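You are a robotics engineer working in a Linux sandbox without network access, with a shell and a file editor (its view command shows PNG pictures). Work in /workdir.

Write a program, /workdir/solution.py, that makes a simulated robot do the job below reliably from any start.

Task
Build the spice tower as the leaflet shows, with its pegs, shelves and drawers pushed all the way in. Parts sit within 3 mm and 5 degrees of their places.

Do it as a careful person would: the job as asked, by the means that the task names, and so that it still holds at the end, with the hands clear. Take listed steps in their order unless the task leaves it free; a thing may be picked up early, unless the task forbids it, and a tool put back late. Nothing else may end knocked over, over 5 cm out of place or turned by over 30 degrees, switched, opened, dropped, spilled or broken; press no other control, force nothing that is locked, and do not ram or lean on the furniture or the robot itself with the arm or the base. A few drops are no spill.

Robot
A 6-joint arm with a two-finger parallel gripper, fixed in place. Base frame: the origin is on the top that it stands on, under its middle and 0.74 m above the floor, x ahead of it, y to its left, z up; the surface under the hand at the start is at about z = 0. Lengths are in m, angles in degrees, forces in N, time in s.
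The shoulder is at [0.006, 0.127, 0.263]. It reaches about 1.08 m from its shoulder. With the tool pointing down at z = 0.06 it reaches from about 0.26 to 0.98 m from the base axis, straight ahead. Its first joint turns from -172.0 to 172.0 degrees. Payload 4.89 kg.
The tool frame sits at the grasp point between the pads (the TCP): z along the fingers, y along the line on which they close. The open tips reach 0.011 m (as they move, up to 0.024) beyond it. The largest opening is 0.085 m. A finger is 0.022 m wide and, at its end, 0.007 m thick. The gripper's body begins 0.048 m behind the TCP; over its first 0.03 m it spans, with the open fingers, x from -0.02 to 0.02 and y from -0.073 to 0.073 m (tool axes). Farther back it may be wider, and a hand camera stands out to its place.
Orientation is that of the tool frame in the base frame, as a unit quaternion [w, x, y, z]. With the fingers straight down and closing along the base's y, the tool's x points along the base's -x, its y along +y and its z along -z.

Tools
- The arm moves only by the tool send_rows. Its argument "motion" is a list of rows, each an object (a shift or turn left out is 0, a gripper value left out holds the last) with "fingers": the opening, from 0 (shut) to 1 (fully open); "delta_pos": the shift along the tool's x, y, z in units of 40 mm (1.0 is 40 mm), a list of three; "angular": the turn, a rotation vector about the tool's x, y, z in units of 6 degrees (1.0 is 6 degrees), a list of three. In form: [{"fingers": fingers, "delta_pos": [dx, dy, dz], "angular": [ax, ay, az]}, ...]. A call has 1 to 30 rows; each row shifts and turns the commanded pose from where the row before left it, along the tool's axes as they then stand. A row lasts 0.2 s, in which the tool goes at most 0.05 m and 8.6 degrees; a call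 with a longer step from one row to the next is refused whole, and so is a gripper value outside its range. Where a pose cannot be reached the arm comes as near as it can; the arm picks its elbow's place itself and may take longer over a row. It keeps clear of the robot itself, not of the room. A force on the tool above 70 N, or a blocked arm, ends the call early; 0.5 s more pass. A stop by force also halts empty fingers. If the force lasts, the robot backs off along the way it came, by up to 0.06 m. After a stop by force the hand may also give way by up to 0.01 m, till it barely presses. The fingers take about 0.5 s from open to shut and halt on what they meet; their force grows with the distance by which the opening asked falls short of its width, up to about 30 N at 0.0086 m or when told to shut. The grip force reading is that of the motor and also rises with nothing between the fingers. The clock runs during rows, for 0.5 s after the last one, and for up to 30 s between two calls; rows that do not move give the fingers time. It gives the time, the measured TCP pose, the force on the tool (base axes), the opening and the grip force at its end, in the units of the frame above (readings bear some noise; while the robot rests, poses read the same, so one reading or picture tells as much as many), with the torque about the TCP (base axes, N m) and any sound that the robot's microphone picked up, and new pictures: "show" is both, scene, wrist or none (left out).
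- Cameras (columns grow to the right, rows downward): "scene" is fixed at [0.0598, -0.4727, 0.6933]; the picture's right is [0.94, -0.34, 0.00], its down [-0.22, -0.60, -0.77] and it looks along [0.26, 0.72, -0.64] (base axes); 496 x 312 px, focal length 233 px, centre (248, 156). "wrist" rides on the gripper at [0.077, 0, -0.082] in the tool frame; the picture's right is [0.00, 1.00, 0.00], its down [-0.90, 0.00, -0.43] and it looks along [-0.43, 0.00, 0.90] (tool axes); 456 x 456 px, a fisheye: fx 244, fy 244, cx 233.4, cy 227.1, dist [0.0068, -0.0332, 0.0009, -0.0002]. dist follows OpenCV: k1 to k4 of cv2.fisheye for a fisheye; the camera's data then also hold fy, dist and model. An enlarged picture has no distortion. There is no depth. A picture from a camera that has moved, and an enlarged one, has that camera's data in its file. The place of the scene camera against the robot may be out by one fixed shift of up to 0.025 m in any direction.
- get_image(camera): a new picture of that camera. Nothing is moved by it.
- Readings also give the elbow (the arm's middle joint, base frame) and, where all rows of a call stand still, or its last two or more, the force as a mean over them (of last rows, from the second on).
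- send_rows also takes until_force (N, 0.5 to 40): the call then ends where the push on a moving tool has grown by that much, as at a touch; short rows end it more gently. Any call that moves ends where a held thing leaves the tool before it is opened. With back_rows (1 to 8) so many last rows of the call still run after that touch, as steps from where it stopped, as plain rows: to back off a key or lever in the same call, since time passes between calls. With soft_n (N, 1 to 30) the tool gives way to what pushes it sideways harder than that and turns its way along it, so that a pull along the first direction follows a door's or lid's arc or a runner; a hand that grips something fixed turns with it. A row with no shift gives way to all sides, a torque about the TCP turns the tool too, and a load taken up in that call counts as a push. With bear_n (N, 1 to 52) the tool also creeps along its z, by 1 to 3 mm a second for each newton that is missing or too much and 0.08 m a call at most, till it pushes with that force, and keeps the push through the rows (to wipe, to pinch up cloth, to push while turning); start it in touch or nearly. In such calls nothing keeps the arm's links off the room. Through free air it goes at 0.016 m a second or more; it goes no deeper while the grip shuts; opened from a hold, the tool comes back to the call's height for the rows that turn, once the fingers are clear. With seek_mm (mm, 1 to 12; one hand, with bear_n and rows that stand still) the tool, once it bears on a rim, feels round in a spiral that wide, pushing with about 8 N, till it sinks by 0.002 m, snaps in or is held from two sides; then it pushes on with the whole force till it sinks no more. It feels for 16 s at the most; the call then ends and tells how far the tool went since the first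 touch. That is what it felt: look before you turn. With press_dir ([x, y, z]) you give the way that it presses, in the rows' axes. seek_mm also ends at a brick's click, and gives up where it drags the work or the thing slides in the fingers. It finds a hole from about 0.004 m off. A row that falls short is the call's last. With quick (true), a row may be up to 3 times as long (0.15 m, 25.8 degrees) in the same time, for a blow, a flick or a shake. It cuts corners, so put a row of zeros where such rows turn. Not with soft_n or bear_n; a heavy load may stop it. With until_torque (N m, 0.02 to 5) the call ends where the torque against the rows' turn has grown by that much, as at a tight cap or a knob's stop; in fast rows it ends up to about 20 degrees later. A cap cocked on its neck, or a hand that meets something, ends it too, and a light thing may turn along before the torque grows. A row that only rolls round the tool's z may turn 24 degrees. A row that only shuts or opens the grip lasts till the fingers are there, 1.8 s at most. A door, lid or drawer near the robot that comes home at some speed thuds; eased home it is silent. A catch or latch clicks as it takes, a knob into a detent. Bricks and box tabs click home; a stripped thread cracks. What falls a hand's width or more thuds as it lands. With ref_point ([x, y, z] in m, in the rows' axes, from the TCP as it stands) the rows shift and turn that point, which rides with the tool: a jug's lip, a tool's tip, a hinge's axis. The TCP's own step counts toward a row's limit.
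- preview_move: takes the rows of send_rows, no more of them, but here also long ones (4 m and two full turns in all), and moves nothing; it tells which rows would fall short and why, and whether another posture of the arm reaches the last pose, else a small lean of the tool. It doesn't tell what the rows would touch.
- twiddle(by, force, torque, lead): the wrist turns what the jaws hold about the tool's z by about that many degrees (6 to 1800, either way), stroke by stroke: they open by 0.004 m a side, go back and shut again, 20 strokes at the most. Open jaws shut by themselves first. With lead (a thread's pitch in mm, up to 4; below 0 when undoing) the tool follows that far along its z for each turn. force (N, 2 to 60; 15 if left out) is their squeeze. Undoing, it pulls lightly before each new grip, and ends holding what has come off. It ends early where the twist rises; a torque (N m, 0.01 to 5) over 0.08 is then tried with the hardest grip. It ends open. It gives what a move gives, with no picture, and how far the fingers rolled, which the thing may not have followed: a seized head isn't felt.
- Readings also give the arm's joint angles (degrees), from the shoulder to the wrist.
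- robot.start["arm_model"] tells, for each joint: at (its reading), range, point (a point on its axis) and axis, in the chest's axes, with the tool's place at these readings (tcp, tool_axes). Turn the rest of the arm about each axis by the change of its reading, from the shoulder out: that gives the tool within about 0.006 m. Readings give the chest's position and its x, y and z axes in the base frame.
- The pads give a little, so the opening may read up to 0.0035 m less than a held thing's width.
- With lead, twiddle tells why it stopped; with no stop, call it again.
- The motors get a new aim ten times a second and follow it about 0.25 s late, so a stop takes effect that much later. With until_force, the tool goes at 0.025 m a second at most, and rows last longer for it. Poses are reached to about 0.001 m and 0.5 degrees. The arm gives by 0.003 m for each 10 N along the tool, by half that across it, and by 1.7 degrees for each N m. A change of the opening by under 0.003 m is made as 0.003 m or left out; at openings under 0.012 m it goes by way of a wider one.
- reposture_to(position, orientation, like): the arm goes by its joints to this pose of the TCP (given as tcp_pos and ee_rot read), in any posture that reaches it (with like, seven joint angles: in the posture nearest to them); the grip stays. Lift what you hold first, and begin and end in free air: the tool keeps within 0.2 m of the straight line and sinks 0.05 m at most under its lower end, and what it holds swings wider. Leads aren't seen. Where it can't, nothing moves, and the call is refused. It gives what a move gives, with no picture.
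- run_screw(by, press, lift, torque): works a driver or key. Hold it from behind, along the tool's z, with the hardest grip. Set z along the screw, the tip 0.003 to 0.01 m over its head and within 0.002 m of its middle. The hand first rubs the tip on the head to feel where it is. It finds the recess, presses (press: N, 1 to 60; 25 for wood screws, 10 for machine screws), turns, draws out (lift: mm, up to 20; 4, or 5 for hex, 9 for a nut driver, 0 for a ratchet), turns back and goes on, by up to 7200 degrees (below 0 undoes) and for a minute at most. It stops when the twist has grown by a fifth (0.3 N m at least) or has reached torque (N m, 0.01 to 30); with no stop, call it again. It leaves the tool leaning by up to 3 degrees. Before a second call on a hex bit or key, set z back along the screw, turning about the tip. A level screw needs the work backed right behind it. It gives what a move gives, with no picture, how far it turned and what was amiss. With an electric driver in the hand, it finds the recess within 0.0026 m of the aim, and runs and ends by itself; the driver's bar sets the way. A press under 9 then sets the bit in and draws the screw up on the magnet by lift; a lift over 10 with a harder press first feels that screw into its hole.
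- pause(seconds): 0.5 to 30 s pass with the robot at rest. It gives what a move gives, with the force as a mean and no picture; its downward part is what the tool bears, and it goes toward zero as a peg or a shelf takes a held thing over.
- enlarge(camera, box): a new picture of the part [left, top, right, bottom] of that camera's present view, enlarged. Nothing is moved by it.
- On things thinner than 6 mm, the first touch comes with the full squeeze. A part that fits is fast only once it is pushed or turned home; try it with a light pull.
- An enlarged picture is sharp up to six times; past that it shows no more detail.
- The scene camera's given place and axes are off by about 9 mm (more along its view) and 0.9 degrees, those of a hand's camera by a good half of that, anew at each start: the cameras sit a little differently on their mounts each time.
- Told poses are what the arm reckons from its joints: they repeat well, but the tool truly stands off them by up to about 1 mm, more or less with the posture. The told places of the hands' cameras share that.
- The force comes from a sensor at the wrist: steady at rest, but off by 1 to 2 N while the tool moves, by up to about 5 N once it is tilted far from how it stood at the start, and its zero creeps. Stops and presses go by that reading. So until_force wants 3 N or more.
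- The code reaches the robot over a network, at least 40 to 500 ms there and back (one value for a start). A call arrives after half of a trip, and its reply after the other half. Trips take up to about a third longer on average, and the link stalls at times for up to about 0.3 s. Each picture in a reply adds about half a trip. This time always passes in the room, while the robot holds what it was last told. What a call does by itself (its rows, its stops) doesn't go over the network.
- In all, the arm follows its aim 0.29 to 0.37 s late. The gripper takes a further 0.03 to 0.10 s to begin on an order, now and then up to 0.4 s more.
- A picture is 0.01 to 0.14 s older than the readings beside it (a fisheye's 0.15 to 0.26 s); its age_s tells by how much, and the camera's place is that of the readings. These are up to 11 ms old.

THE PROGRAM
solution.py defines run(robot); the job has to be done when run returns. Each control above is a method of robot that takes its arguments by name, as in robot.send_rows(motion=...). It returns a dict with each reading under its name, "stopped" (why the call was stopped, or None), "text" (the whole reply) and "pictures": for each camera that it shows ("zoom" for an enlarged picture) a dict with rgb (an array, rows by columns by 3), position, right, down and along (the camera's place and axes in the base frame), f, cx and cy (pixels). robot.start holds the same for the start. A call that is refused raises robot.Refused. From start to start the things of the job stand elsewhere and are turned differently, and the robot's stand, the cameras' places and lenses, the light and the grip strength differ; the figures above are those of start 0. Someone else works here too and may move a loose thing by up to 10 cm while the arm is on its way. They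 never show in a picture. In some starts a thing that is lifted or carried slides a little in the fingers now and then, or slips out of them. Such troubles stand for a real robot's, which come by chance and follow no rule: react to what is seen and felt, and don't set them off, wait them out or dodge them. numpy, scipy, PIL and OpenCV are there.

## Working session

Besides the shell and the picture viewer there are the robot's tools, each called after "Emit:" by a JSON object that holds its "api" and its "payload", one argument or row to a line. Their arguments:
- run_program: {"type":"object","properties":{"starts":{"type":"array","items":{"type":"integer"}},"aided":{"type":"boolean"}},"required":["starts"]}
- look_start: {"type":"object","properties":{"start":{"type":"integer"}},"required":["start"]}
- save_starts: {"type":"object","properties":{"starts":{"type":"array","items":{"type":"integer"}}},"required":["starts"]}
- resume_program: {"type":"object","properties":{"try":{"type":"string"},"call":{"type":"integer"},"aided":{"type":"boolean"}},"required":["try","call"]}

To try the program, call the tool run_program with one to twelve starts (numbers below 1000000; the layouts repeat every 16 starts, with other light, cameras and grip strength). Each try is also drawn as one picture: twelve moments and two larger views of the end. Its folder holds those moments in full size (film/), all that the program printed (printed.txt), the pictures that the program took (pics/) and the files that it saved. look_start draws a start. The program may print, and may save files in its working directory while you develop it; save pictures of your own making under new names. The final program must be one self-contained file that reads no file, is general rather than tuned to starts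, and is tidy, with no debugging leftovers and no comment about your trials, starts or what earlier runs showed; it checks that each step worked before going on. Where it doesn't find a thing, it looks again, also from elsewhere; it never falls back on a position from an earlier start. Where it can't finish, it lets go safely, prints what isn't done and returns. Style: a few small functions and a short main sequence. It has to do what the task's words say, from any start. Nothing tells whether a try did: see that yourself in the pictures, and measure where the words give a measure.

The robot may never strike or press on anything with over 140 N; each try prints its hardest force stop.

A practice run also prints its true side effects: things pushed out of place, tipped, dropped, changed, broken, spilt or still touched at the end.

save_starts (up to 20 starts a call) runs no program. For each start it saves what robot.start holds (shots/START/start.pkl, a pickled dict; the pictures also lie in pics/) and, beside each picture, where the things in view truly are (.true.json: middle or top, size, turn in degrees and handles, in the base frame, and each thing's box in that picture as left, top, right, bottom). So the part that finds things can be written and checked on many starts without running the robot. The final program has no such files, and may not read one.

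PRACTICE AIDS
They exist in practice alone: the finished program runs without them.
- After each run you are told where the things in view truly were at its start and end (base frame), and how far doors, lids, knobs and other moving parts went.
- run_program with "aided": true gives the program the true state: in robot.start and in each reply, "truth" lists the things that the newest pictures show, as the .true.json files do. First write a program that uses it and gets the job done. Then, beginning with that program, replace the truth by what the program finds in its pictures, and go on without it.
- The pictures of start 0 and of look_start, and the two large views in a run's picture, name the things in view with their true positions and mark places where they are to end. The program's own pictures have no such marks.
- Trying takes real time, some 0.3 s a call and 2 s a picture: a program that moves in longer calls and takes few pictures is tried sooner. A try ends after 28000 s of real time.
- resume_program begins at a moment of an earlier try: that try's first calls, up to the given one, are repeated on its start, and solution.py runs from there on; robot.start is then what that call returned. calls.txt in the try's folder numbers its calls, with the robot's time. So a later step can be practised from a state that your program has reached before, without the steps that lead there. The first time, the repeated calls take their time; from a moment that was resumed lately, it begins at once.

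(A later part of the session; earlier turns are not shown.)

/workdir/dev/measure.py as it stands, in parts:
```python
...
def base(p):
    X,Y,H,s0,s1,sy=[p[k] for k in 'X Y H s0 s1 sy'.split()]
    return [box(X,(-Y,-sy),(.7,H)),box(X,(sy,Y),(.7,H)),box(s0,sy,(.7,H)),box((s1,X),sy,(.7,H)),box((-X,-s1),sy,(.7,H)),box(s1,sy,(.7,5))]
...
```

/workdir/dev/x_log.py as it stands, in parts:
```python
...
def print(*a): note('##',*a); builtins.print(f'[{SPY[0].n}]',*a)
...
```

Emit:
{"api": "run_program", "payload": {
  "starts": [122,123,124,125,126,127,128,129,130,131,132,133]
}}

```text
start 122: the program ran to its end; ended at 1214 s after 570 calls; force stops 0; side effects: none; picture: runs/044_start122/film.png
truly, at the start (base frame, m): spice tower base middle [0.439, -0.489, 0.013], turned -24.0 degrees; grooved side middle [0.328, -0.743, 0.051], turned -178.0 degrees; locking peg middle [0.468, -0.61, 0.016], turned 93.0 degrees; sliding shelf middle [0.357, -0.295, 0.024], turned 90.0 degrees; grooved side middle [0.38, -0.741, 0.051], turned -178.0 degrees; locking peg middle [0.503, -0.66, 0.017], turned 92.0 degrees; sliding shelf middle [0.357, -0.185, 0.024], turned 90.0 degrees; tower top middle [0.479, -0.773, 0.027], turned 6.0 degrees; green spice drawer middle [0.493, -0.24, 0.032], turned 90.0 degrees; yellow spice drawer middle [0.545, -0.07, 0.028], turned 31.0 degrees; blue spice drawer middle [0.493, -0.328, 0.032], turned 90.0 degrees; spice tower leaflet middle [0.134, -0.515, 0.133], turned 104.0 degrees; tower drawer board middle [0.43, -0.24, 0.01], turned 90.0 degrees
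truly, at the end (base frame, m): spice tower base middle [0.445, -0.491, 0.013], turned -1.0 degrees; grooved side middle [0.477, -0.491, 0.118], turned -1.0 degrees; locking peg middle [0.481, -0.491, 0.209], turned -1.0 degrees; sliding shelf middle [0.445, -0.495, 0.079], turned -1.0 degrees; grooved side middle [0.411, -0.49, 0.118], turned 179.0 degrees; locking peg middle [0.408, -0.49, 0.209], turned 179.0 degrees; sliding shelf middle [0.445, -0.495, 0.137], turned -1.0 degrees; tower top middle [0.444, -0.49, 0.209], turned 179.0 degrees; green spice drawer middle [0.444, -0.505, 0.05], turned -1.0 degrees; yellow spice drawer middle [0.444, -0.505, 0.107], turned -1.0 degrees; blue spice drawer middle [0.444, -0.505, 0.165], turned -1.0 degrees; spice tower leaflet middle [0.134, -0.515, 0.133], turned 104.0 degrees
The tower is built.

start 123: the program ran to its end; ended at 2593 s after 1137 calls; force stops 0; side effects: none; picture: runs/044_start123/film.png
truly, at the start (base frame, m): spice tower base middle [0.375, -0.437, 0.013], turned -158.0 degrees; grooved side middle [0.104, -0.327, 0.051], turned 89.0 degrees; locking peg middle [0.214, -0.46, 0.017], turned -62.0 degrees; sliding shelf middle [0.587, -0.307, 0.024], turned -10.0 degrees; grooved side middle [0.103, -0.379, 0.051], turned 89.0 degrees; locking peg middle [0.144, -0.454, 0.017], turned -31.0 degrees; sliding shelf middle [0.696, -0.327, 0.024], turned -10.0 degrees; tower top middle [0.028, -0.49, 0.027], turned 32.0 degrees; green spice drawer middle [0.617, -0.451, 0.032], turned -10.0 degrees; yellow spice drawer middle [0.753, -0.482, 0.03], turned 96.0 degrees; blue spice drawer middle [0.53, -0.435, 0.032], turned -10.0 degrees; spice tower leaflet middle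 [0.383, -0.125, 0.133], turned 2.0 degrees; tower drawer board middle [0.628, -0.389, 0.01], turned -10.0 degrees; tower panel board middle [0.103, -0.419, 0.012], turned -1.0 degrees
truly, at the end (base frame, m): spice tower base middle [0.423, -0.468, 0.013], turned -70.0 degrees; grooved side middle [0.435, -0.499, 0.118], turned 110.0 degrees; locking peg middle [0.411, -0.433, 0.209], turned 110.0 degrees; sliding shelf middle [0.586, -0.308, 0.024], turned -120.0 degrees; grooved side middle [0.413, -0.437, 0.118], turned 110.0 degrees; locking peg middle [0.436, -0.502, 0.209], turned -71.0 degrees; sliding shelf middle [0.697, -0.325, 0.024], turned -10.0 degrees; tower top middle [0.424, -0.468, 0.209], turned -71.0 degrees; green spice drawer middle [0.619, -0.45, 0.032], turned -10.0 degrees; yellow spice drawer middle [0.756, -0.482, 0.03], turned 95.0 degrees; blue spice drawer middle [0.532, -0.434, 0.032], turned -10.0 degrees; spice tower leaflet middle [0.381, -0.125, 0.133], turned 2.0 degrees
Setback: the shelf does not go in.
Setback: the shelf does not go in.
Setback: the shelf does not go in.
Setback: the shelf does not go in.
Setback: the shelf does not go in.
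Setback: the shelf does not go in.
Setback: the shelf does not go in.
Setback: the shelf does not go in.
Setback: the shelf does not go in.
Setback: the shelf does not go in.
Setback: the shelf does not go in.
Setback: the shelf does not go in.
Not done: shelf, shelf, green drawer, yellow drawer, blue drawer

start 124: the program ran to its end; ended at 1216 s after 596 calls; force stops 0; side effects: none; picture: runs/044_start124/film.png
truly, at the start (base frame, m): spice tower base middle [0.352, -0.356, 0.013], turned 44.0 degrees; grooved side middle [0.101, -0.335, 0.051], turned 92.0 degrees; locking peg middle [0.209, -0.446, 0.017], turned 87.0 degrees; sliding shelf middle [0.562, -0.319, 0.024], turned -7.0 degrees; grooved side middle [0.103, -0.387, 0.051], turned 92.0 degrees; locking peg middle [0.126, -0.511, 0.017], turned 116.0 degrees; sliding shelf middle [0.672, -0.331, 0.024], turned -7.0 degrees; tower top middle [0.032, -0.496, 0.027], turned -101.0 degrees; green spice drawer middle [0.601, -0.46, 0.032], turned -7.0 degrees; yellow spice drawer middle [0.765, -0.446, 0.028], turned -31.0 degrees; blue spice drawer middle [0.514, -0.45, 0.032], turned -7.0 degrees
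truly, at the end (base frame, m): spice tower base middle [0.361, -0.472, 0.013], turned -87.0 degrees; grooved side middle [0.363, -0.505, 0.118], turned -87.0 degrees; locking peg middle [0.359, -0.436, 0.209], turned 93.0 degrees; grooved side middle [0.359, -0.439, 0.118], turned 93.0 degrees; locking peg middle [0.363, -0.509, 0.209], turned -87.0 degrees; tower top middle [0.361, -0.472, 0.209], turned 93.0 degrees; green spice drawer middle [0.346, -0.473, 0.05], turned -87.0 degrees; yellow spice drawer middle [0.346, -0.473, 0.107], turned -87.0 degrees; blue spice drawer middle [0.346, -0.473, 0.165], turned -87.0 degrees; spice tower leaflet middle [0.389, -0.127, 0.133], turned -5.0 degrees
The tower is built.

start 125: the program ran to its end; ended at 1457 s after 604 calls; force stops 0; side effects: none; picture: runs/044_start125/film.png
truly, at the start (base frame, m): spice tower base middle [0.452, -0.362, 0.013], turned -118.0 degrees; grooved side middle [0.21, -0.338, 0.051], turned 90.0 degrees; locking peg middle [0.262, -0.469, 0.017], turned -59.0 degrees; sliding shelf middle [0.652, -0.329, 0.024], turned -3.0 degrees; grooved side middle [0.21, -0.39, 0.051], turned 90.0 degrees; locking peg middle [0.333, -0.502, 0.017], turned 111.0 degrees; sliding shelf middle [0.762, -0.336, 0.024], turned -3.0 degrees; tower top middle [0.13, -0.533, 0.027], turned -148.0 degrees; green spice drawer middle [0.699, -0.468, 0.032], turned -3.0 degrees; yellow spice drawer middle [0.852, -0.344, 0.029], turned 180.0 degrees; blue spice drawer middle [0.611, -0.463, 0.032], turned -3.0 degrees; tower panel board middle [0.21, -0.43, 0.012], turned 0.0 degrees
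truly, at the end (base frame, m): spice tower base middle [0.458, -0.438, 0.013], turned -87.0 degrees; grooved side middle [0.46, -0.471, 0.118], turned -87.0 degrees; locking peg middle [0.456, -0.402, 0.209], turned 93.0 degrees; grooved side middle [0.456, -0.405, 0.118], turned 93.0 degrees; locking peg middle [0.46, -0.474, 0.209], turned -88.0 degrees; sliding shelf middle [0.453, -0.438, 0.079], turned -87.0 degrees; tower top middle [0.458, -0.438, 0.209], turned -87.0 degrees; green spice drawer middle [0.443, -0.438, 0.05], turned -87.0 degrees; yellow spice drawer middle [0.442, -0.439, 0.107], turned -87.0 degrees; blue spice drawer middle [0.443, -0.439, 0.165], turned -87.0 degrees; spice tower leaflet middle [0.498, -0.136, 0.133], turned 0.0 degrees
The tower is built.

start 126: the program ran to its end; ended at 1361 s after 690 calls; force stops 0; side effects: none; picture: runs/044_start126/film.png
truly, at the start (base frame, m): spice tower base middle [0.421, -0.412, 0.013], turned 63.0 degrees; grooved side middle [0.16, -0.388, 0.051], turned 90.0 degrees; locking peg middle [0.295, -0.57, 0.009], turned 79.0 degrees; sliding shelf middle [0.633, -0.377, 0.024], turned -6.0 degrees; grooved side middle [0.16, -0.44, 0.051], turned 90.0 degrees; locking peg middle [0.237, -0.565, 0.017], turned 0.0 degrees; sliding shelf middle [0.742, -0.389, 0.024], turned -6.0 degrees; tower top middle [0.064, -0.55, 0.027], turned 85.0 degrees; green spice drawer middle [0.673, -0.519, 0.032], turned -6.0 degrees; yellow spice drawer middle [0.785, -0.536, 0.032], turned -97.0 degrees; blue spice drawer middle [0.585, -0.509, 0.032], turned -6.0 degrees; tower panel board middle [0.16, -0.48, 0.012], turned 0.0 degrees; spice tower leaflet middle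 [0.424, -0.182, 0.133], turned -6.0 degrees
truly, at the end (base frame, m): spice tower base middle [0.421, -0.489, 0.013], turned -87.0 degrees; grooved side middle [0.423, -0.522, 0.118], turned -87.0 degrees; locking peg middle [0.419, -0.452, 0.209], turned 93.0 degrees; sliding shelf middle [0.416, -0.489, 0.137], turned -87.0 degrees; grooved side middle [0.42, -0.456, 0.118], turned 93.0 degrees; locking peg middle [0.423, -0.525, 0.209], turned -87.0 degrees; sliding shelf middle [0.416, -0.489, 0.079], turned -87.0 degrees; tower top middle [0.421, -0.489, 0.209], turned -88.0 degrees; green spice drawer middle [0.406, -0.489, 0.05], turned -87.0 degrees; yellow spice drawer middle [0.406, -0.489, 0.107], turned -87.0 degrees; blue spice drawer middle [0.406, -0.49, 0.165], turned -87.0 degrees; spice tower leaflet middle [0.422, -0.183, 0.133], turned -5.0 degrees
Setback: the peg is not where it was.
The tower is built.

start 127: the program ran to its end; ended at 1682 s after 711 calls; force stops 0; side effects: none; picture: runs/044_start127/film.png
truly, at the start (base frame, m): spice tower base middle [0.462, -0.367, 0.013], turned -72.0 degrees; grooved side middle [0.215, -0.385, 0.051], turned 89.0 degrees; locking peg middle [0.29, -0.48, 0.017], turned 162.0 degrees; sliding shelf middle [0.637, -0.377, 0.024], turned 10.0 degrees; grooved side middle [0.214, -0.437, 0.051], turned 89.0 degrees; locking peg middle [0.322, -0.568, 0.017], turned 84.0 degrees; sliding shelf middle [0.745, -0.357, 0.024], turned 10.0 degrees; tower top middle [0.177, -0.551, 0.027], turned 178.0 degrees; green spice drawer middle [0.715, -0.501, 0.032], turned 10.0 degrees; yellow spice drawer middle [0.825, -0.494, 0.032], turned 111.0 degrees; blue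 spice drawer middle [0.628, -0.516, 0.032], turned 10.0 degrees; tower panel board middle [0.214, -0.477, 0.012], turned -1.0 degrees; spice tower leaflet middle [0.46, -0.18, 0.133], turned 0.0 degrees
truly, at the end (base frame, m): spice tower base middle [0.463, -0.366, 0.013], turned -73.0 degrees; grooved side middle [0.473, -0.397, 0.118], turned -73.0 degrees; locking peg middle [0.452, -0.33, 0.209], turned 108.0 degrees; sliding shelf middle [0.459, -0.367, 0.079], turned -73.0 degrees; grooved side middle [0.454, -0.334, 0.118], turned 107.0 degrees; locking peg middle [0.474, -0.401, 0.209], turned -73.0 degrees; sliding shelf middle [0.459, -0.367, 0.137], turned -73.0 degrees; tower top middle [0.464, -0.365, 0.209], turned -73.0 degrees; green spice drawer middle [0.449, -0.369, 0.05], turned -73.0 degrees; yellow spice drawer middle [0.45, -0.37, 0.107], turned -73.0 degrees; blue spice drawer middle [0.449, -0.37, 0.165], turned -73.0 degrees; spice tower leaflet middle [0.46, -0.18, 0.133], turned 0.0 degrees
Setback: the peg slipped out of the fingers.
Setback: the green drawer slipped out of the fingers.
The tower is built.

start 128: the program ran to its end; ended at 2843 s after 1019 calls; force stops 1, the hardest at 70 N; side effects: none; picture: runs/044_start128/film.png
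truly, at the start (base frame, m): spice tower base middle [0.617, 0.032, 0.013], turned -81.0 degrees; grooved side middle [0.437, -0.114, 0.051], turned 128.0 degrees; locking peg middle [0.616, -0.11, 0.007], turned -63.0 degrees; sliding shelf middle [0.754, 0.189, 0.024], turned 44.0 degrees; grooved side middle [0.469, -0.155, 0.051], turned 128.0 degrees; locking peg middle [0.546, -0.176, 0.017], turned -171.0 degrees; sliding shelf middle [0.834, 0.265, 0.024], turned 44.0 degrees; tower top middle [0.465, -0.281, 0.027], turned -28.0 degrees; green spice drawer middle [0.888, 0.128, 0.032], turned 44.0 degrees; yellow spice drawer middle [0.962, 0.284, 0.029], turned -72.0 degrees; blue spice drawer middle [0.824, 0.068, 0.032], turned 44.0 degrees; spice tower leaflet middle [0.478, 0.22, 0.133], turned 54.0 degrees
truly, at the end (base frame, m): spice tower base middle [0.721, -0.045, 0.013], turned -36.0 degrees; grooved side middle [0.748, -0.064, 0.118], turned -36.0 degrees; locking peg middle [0.756, -0.07, 0.209], turned -37.0 degrees; sliding shelf middle [0.719, -0.049, 0.137], turned -36.0 degrees; grooved side middle [0.695, -0.026, 0.118], turned 144.0 degrees; locking peg middle [0.691, -0.023, 0.209], turned 144.0 degrees; sliding shelf middle [0.719, -0.05, 0.079], turned -36.0 degrees; tower top middle [0.722, -0.045, 0.209], turned 144.0 degrees; green spice drawer middle [0.888, 0.128, 0.032], turned 44.0 degrees; yellow spice drawer middle [0.962, 0.284, 0.029], turned -72.0 degrees; blue spice drawer middle [0.824, 0.068, 0.032], turned 44.0 degrees
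Setback: the side does not go in.
Setback: the shelf slipped out of the fingers.
Setback: the shelf is not in its place.
Setback: the shelf is nowhere to be seen.
Setback: the shelf is nowhere to be seen.
Setback: the shelf is nowhere to be seen.
Setback: the shelf is nowhere to be seen.
Not done: shelf, green drawer, yellow drawer, blue drawer

start 129: the program ran to its end; ended at 1279 s after 581 calls; force stops 0; side effects: none; picture: runs/044_start129/film.png
truly, at the start (base frame, m): spice tower base middle [0.386, -0.52, 0.013], turned -76.0 degrees; grooved side middle [0.338, -0.748, 0.051], turned -177.0 degrees; locking peg middle [0.468, -0.704, 0.017], turned -40.0 degrees; sliding shelf middle [0.357, -0.312, 0.024], turned 92.0 degrees; grooved side middle [0.39, -0.745, 0.051], turned -177.0 degrees; locking peg middle [0.487, -0.638, 0.017], turned 93.0 degrees; sliding shelf middle [0.353, -0.202, 0.024], turned 92.0 degrees; tower top middle [0.529, -0.832, 0.027], turned -31.0 degrees; green spice drawer middle [0.491, -0.252, 0.032], turned 92.0 degrees; yellow spice drawer middle [0.494, -0.101, 0.028], turned 98.0 degrees; blue spice drawer middle [0.494, -0.34, 0.032], turned 92.0 degrees; spice tower leaflet middle [0.13, -0.569, 0.133], turned 100.0 degrees
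truly, at the end (base frame, m): spice tower base middle [0.409, -0.499, 0.013], turned 1.0 degrees; grooved side middle [0.442, -0.498, 0.118], turned 1.0 degrees; locking peg middle [0.445, -0.498, 0.209], turned 1.0 degrees; sliding shelf middle [0.408, -0.503, 0.079], turned 1.0 degrees; grooved side middle [0.376, -0.499, 0.118], turned -179.0 degrees; locking peg middle [0.373, -0.499, 0.209], turned -179.0 degrees; tower top middle [0.409, -0.499, 0.209], turned -180.0 degrees; green spice drawer middle [0.41, -0.513, 0.05], turned 1.0 degrees; yellow spice drawer middle [0.409, -0.513, 0.107], turned 1.0 degrees; blue spice drawer middle [0.409, -0.513, 0.165], turned 1.0 degrees; spice tower leaflet middle [0.13, -0.569, 0.133], turned 100.0 degrees
The tower is built.

start 130: the program ran to its end; ended at 1706 s after 685 calls; force stops 0; side effects: none; picture: runs/044_start130/film.png
truly, at the start (base frame, m): spice tower base middle [0.467, -0.46, 0.013], turned 164.0 degrees; grooved side middle [0.21, -0.388, 0.051], turned 90.0 degrees; locking peg middle [0.355, -0.42, 0.013], turned -166.0 degrees; sliding shelf middle [0.689, -0.395, 0.024], turned -13.0 degrees; grooved side middle [0.21, -0.44, 0.051], turned 90.0 degrees; locking peg middle [0.305, -0.522, 0.017], turned 67.0 degrees; sliding shelf middle [0.796, -0.42, 0.024], turned -13.0 degrees; tower top middle [0.112, -0.543, 0.027], turned 136.0 degrees; green spice drawer middle [0.712, -0.54, 0.032], turned -13.0 degrees; yellow spice drawer middle [0.856, -0.585, 0.029], turned 25.0 degrees; blue spice drawer middle [0.627, -0.521, 0.032], turned -13.0 degrees; spice tower leaflet middle [0.507, -0.184, 0.133], turned -6.0 degrees
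truly, at the end (base frame, m): spice tower base middle [0.482, -0.499, 0.013], turned -90.0 degrees; grooved side middle [0.482, -0.532, 0.118], turned -90.0 degrees; locking peg middle [0.482, -0.463, 0.209], turned 91.0 degrees; sliding shelf middle [0.477, -0.499, 0.137], turned -90.0 degrees; grooved side middle [0.482, -0.466, 0.118], turned 90.0 degrees; locking peg middle [0.482, -0.535, 0.209], turned -90.0 degrees; sliding shelf middle [0.477, -0.499, 0.079], turned -90.0 degrees; tower top middle [0.482, -0.498, 0.209], turned 91.0 degrees; green spice drawer middle [0.466, -0.499, 0.05], turned -90.0 degrees; yellow spice drawer middle [0.467, -0.498, 0.107], turned -90.0 degrees; blue spice drawer middle [0.467, -0.499, 0.165], turned -90.0 degrees; spice tower leaflet middle [0.507, -0.184, 0.133], turned -6.0 degrees
Setback: the base slipped out of the fingers.
Setback: the yellow drawer slipped out of the fingers.
The tower is built.

start 131: the program ran to its end; ended at 1181 s after 594 calls; force stops 0; side effects: none; picture: runs/044_start131/film.png
truly, at the start (base frame, m): spice tower base middle [0.457, -0.447, 0.013], turned 106.0 degrees; grooved side middle [0.21, -0.388, 0.051], turned 90.0 degrees; locking peg middle [0.351, -0.454, 0.007], turned -86.0 degrees; sliding shelf middle [0.666, -0.395, 0.024], turned -6.0 degrees; grooved side middle [0.21, -0.44, 0.051], turned 90.0 degrees; locking peg middle [0.321, -0.553, 0.017], turned -46.0 degrees; sliding shelf middle [0.775, -0.405, 0.024], turned -6.0 degrees; tower top middle [0.136, -0.585, 0.027], turned 29.0 degrees; green spice drawer middle [0.707, -0.535, 0.032], turned -6.0 degrees; yellow spice drawer middle [0.856, -0.589, 0.028], turned -29.0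 degrees; blue spice drawer middle [0.62, -0.527, 0.032], turned -6.0 degrees; tower panel board middle [0.21, -0.48, 0.012], turned 0.0 degrees; water bottle middle [-0.26, -0.45, 0.167], turned -180.0 degrees
truly, at the end (base frame, m): spice tower base middle [0.457, -0.447, 0.013], turned 106.0 degrees; grooved side middle [0.448, -0.415, 0.118], turned 106.0 degrees; locking peg middle [0.447, -0.412, 0.209], turned 106.0 degrees; sliding shelf middle [0.462, -0.446, 0.079], turned 106.0 degrees; grooved side middle [0.466, -0.479, 0.118], turned -74.0 degrees; locking peg middle [0.467, -0.482, 0.209], turned -74.0 degrees; sliding shelf middle [0.462, -0.447, 0.137], turned 106.0 degrees; tower top middle [0.457, -0.447, 0.209], turned 106.0 degrees; green spice drawer middle [0.471, -0.443, 0.05], turned 106.0 degrees; yellow spice drawer middle [0.471, -0.444, 0.107], turned 106.0 degrees; blue spice drawer middle [0.471, -0.443, 0.165], turned 106.0 degrees; spice tower leaflet middle [0.465, -0.181, 0.133], turned 5.0 degrees
Setback: the yellow drawer is not where it was.
The tower is built.

start 132: the program ran to its end; ended at 1662 s after 709 calls; force stops 0; side effects: none; picture: runs/044_start132/film.png
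truly, at the start (base frame, m): spice tower base middle [0.461, -0.468, 0.013], turned 130.0 degrees; grooved side middle [0.21, -0.388, 0.051], turned 90.0 degrees; locking peg middle [0.234, -0.515, 0.017], turned 21.0 degrees; sliding shelf middle [0.658, -0.374, 0.024], turned 3.0 degrees; grooved side middle [0.21, -0.44, 0.051], turned 90.0 degrees; locking peg middle [0.328, -0.554, 0.017], turned -63.0 degrees; sliding shelf middle [0.768, -0.368, 0.024], turned 3.0 degrees; tower top middle [0.146, -0.582, 0.027], turned -87.0 degrees; green spice drawer middle [0.721, -0.507, 0.032], turned 3.0 degrees; yellow spice drawer middle [0.885, -0.484, 0.028], turned 77.0 degrees; blue spice drawer middle [0.633, -0.512, 0.032], turned 3.0 degrees; tower panel board middle [0.21, -0.48, 0.012], turned 0.0 degrees; spice tower leaflet middle [0.464, -0.171, 0.133], turned 8.0 degrees; tower drawer board middle [0.717, -0.444, 0.01], turned 3.0 degrees
truly, at the end (base frame, m): spice tower base middle [0.464, -0.482, 0.013], turned -85.0 degrees; grooved side middle [0.467, -0.515, 0.118], turned -85.0 degrees; locking peg middle [0.468, -0.518, 0.209], turned -85.0 degrees; sliding shelf middle [0.46, -0.482, 0.137], turned -85.0 degrees; grooved side middle [0.462, -0.449, 0.118], turned 95.0 degrees; locking peg middle [0.462, -0.446, 0.209], turned 94.0 degrees; sliding shelf middle [0.46, -0.482, 0.079], turned -85.0 degrees; tower top middle [0.465, -0.482, 0.209], turned 95.0 degrees; green spice drawer middle [0.45, -0.484, 0.05], turned -85.0 degrees; yellow spice drawer middle [0.45, -0.483, 0.107], turned -85.0 degrees; blue spice drawer middle [0.45, -0.484, 0.165], turned -85.0 degrees; spice tower leaflet middle [0.464, -0.171, 0.133], turned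 8.0 degrees
Setback: the shelf slipped out of the fingers.
Setback: the green drawer slipped out of the fingers.
Setback: the green drawer is not where it was.
Setback: the yellow drawer slipped out of the fingers.
The tower is built.

start 133: the program ran to its end; ended at 1431 s after 621 calls; force stops 0; side effects: none; picture: runs/044_start133/film.png
truly, at the start (base frame, m): spice tower base middle [0.415, -0.339, 0.013], turned -5.0 degrees; grooved side middle [0.144, -0.324, 0.051], turned 96.0 degrees; locking peg middle [0.213, -0.413, 0.017], turned -101.0 degrees; sliding shelf middle [0.597, -0.336, 0.024], turned -1.0 degrees; grooved side middle [0.149, -0.376, 0.051], turned 96.0 degrees; locking peg middle [0.207, -0.508, 0.017], turned -83.0 degrees; sliding shelf middle [0.707, -0.338, 0.024], turned -1.0 degrees; tower top middle [0.111, -0.481, 0.027], turned 6.0 degrees; green spice drawer middle [0.648, -0.473, 0.032], turned -1.0 degrees; yellow spice drawer middle [0.777, -0.505, 0.031], turned -25.0 degrees; blue spice drawer middle [0.56, -0.471, 0.032], turned -1.0 degrees; spice tower leaflet middle [0.404, -0.126, 0.133], turned 2.0 degrees; tower drawer board middle [0.65, -0.41, 0.01], turned -1.0 degrees
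truly, at the end (base frame, m): spice tower base middle [0.402, -0.433, 0.013], turned -90.0 degrees; grooved side middle [0.403, -0.466, 0.118], turned -90.0 degrees; locking peg middle [0.403, -0.397, 0.209], turned 90.0 degrees; grooved side middle [0.403, -0.4, 0.118], turned 90.0 degrees; locking peg middle [0.403, -0.469, 0.209], turned -90.0 degrees; tower top middle [0.402, -0.433, 0.209], turned -90.0 degrees; green spice drawer middle [0.388, -0.433, 0.05], turned -90.0 degrees; yellow spice drawer middle [0.388, -0.433, 0.107], turned -90.0 degrees; blue spice drawer middle [0.388, -0.433, 0.165], turned -90.0 degrees; spice tower leaflet middle [0.402, -0.127, 0.133], turned 2.0 degrees
Setback: the peg is not where it was.
The tower is built.
```

```bash
cd /workdir; ls runs/044_start123/pics | wc -l; cat dev/sheet.py; python3 - <<'E'
import numpy as np
# base(x,y,yaw); parts (kind,x,y,z,yaw)
D={122:((445,-491,-1),[('side',477,-491),('peg',481,-491),('shelf',445,-495),('side',411,-490),('peg',408,-490),('shelf',445,-495),('top',444,-490),('dr',444,-505),('dr',444,-505),('dr',444,-505)]),
124:((361,-472,-87),[('side',363,-505),('peg',359,-436),('side',359,-439),('peg',363,-509),('top',361,-472),('dr',346,-473)]),
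125:((458,-438,-87),[('side',460,-471),('peg',456,-402),('side',456,-405),('peg',460,-474),('shelf',453,-438),('top',458,-438),('dr',443,-438),('dr',442,-439),('dr',443,-439)]),
126:((421,-489,-87),[('side',423,-522),('peg',419,-452),('shelf',416,-489),('side',420,-456),('peg',423,-525),('top',421,-489),('dr',406,-489),('dr',406,-490)]),
127:((463,-366,-73),[('side',473,-397),('peg',452,-330),('shelf',459,-367),('side',454,-334),('peg',474,-401),('top',464,-365),('dr',449,-369),('dr',450,-370),('dr',449,-370)]),
129:((409,-499,1),[('side',442,-498),('peg',445,-498),('shelf',408,-503),('side',376,-499),('peg',373,-499),('top',409,-499),('dr',410,-513),('dr',409,-513)]),
130:((482,-499,-90),[('side',482,-532),('peg',482,-463),('shelf',477,-499),('side',482,-466),('peg',482,-535),('top',482,-498),('dr',466,-499),('dr',467,-498)]),
131:((457,-447,106),[('side',448,-415),('peg',447,-412),('shelf',462,-446),('side',466,-479),('peg',467,-482),('shelf',462,-447),('top',457,-447),('dr',471,-443),('dr',471,-444)]),
132:((464,-482,-85),[('side',467,-515),('peg',468,-518),('shelf',460,-482),('side',462,-449),('peg',462,-446),('top',465,-482),('dr',450,-484),('dr',450,-483)]),
133:((402,-433,-90),[('side',403,-466),('peg',403,-397),('side',403,-400),('peg',403,-469),('top',402,-433),('dr',388,-433)])}
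for s,((x,y,a),P) in D.items():
    c,n=np.cos(np.radians(a)),np.sin(np.radians(a)); out=[]
    for k,u,v in P:
        X,Y=(u-x)*c+(v-y)*n,-(u-x)*n+(v-y)*c; w={'side':(33*np.sign(X),0),'peg':(35*np.sign(X),0),'shelf':(0,-5),'top':(0,0),'dr':(0,-14)}[k]
        out.append((round(float(np.hypot(X-w[0],Y-w[1])),1),k))
    print(s,max(out))
E
python3 - <<'E'
import cv2,numpy as np
ims=[cv2.imread(f'/workdir/runs/044_start{s}/film.png') for s in (123,128)]
print([i.shape for i in ims])
E
```

```text
682
"sheet.py run from to stride [px cols]: contact sheet of a run's own pictures (by order)"
import sys,glob,cv2,numpy as np
r,a,b,s=sys.argv[1],*map(int,sys.argv[2:5]); px=int(sys.argv[5]) if len(sys.argv)>5 else 170; cols=int(sys.argv[6]) if len(sys.argv)>6 else 8
fs=sorted(glob.glob(f'/workdir/runs/{r}/pics/*.png'),key=lambda f:int(f.split('/')[-1].split('_')[0]))[2:]
calls=[l.split()[0] for l in open(f'/workdir/runs/{r}/calls.txt') if l.split()[-1] in('enlarge','get_image')]
ims=[]
for k in range(a,min(b,len(fs)),s):
    im=cv2.resize(cv2.imread(fs[k]),(px,px),interpolation=cv2.INTER_AREA); cv2.putText(im,f'{k} c{calls[k] if k<len(calls) else "?"}',(2,11),0,.42,(255,0,255),1); ims.append(im)
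ims+=[0*ims[0]]*(-len(ims)%cols)
cv2.imwrite('/workdir/view/a.png',np.vstack([np.hstack(ims[k:k+cols]) for k in range(0,len(ims),cols)])); print(len(fs),len(calls))
122 (2.0, 'peg')
124 (2.1, 'peg')
125 (2.0, 'dr')
126 (2.1, 'peg')
127 (2.6, 'peg')
129 (1.5, 'shelf')
130 (2.0, 'dr')
131 (1.4, 'shelf')
132 (1.5, 'peg')
133 (1.4, 'peg')
[(1000, 1280, 3), (1000, 1280, 3)]
```

View /workdir/runs/044_start123/film.png

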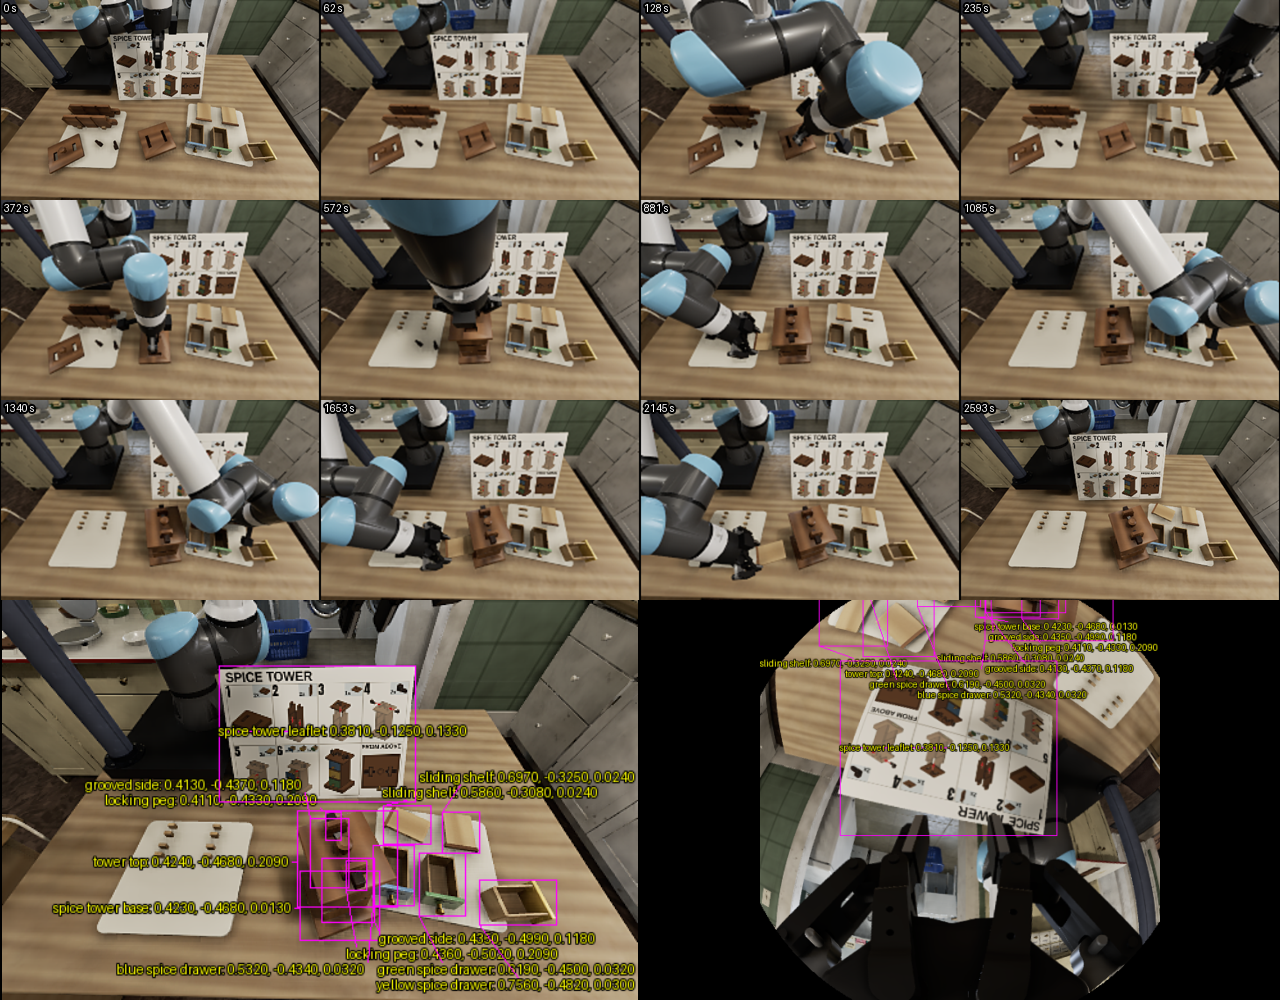

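```bash
cd /workdir && python3 dev/sheet.py 044_start123 10 82 1 170 9
```

```text
339 339
```

View /workdir/view/a.png

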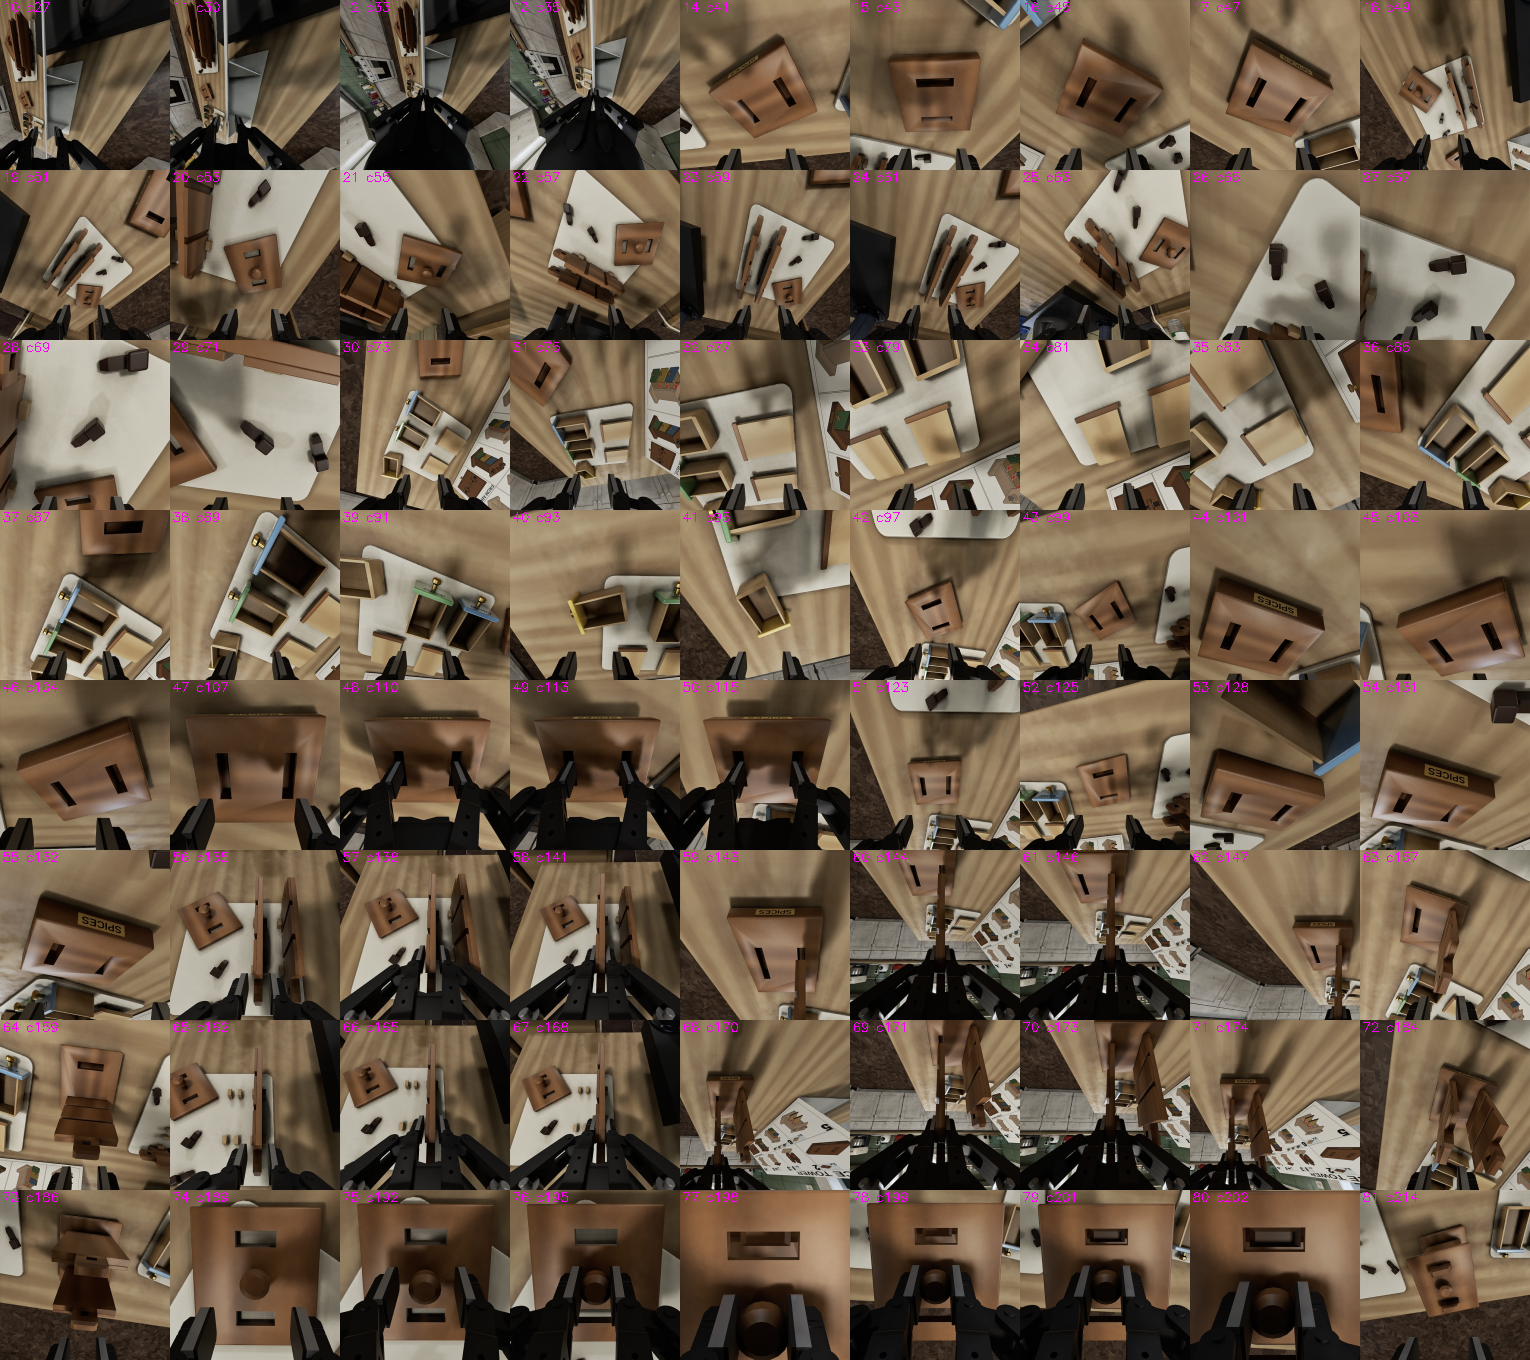

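```bash
cd /workdir && python3 dev/sheet.py 044_start128 60 168 1 128 12; grep -v "send_rows\|enlarge\|get_image" runs/044_start128/calls.txt | head; cat runs/044_start128/printed.txt | head -20
```

```text
400 400
Setback: the side does not go in.
Setback: the shelf slipped out of the fingers.
Setback: the shelf is not in its place.
Setback: the shelf is nowhere to be seen.
Setback: the shelf is nowhere to be seen.
Setback: the shelf is nowhere to be seen.
Setback: the shelf is nowhere to be seen.
Not done: shelf, green drawer, yellow drawer, blue drawer
```

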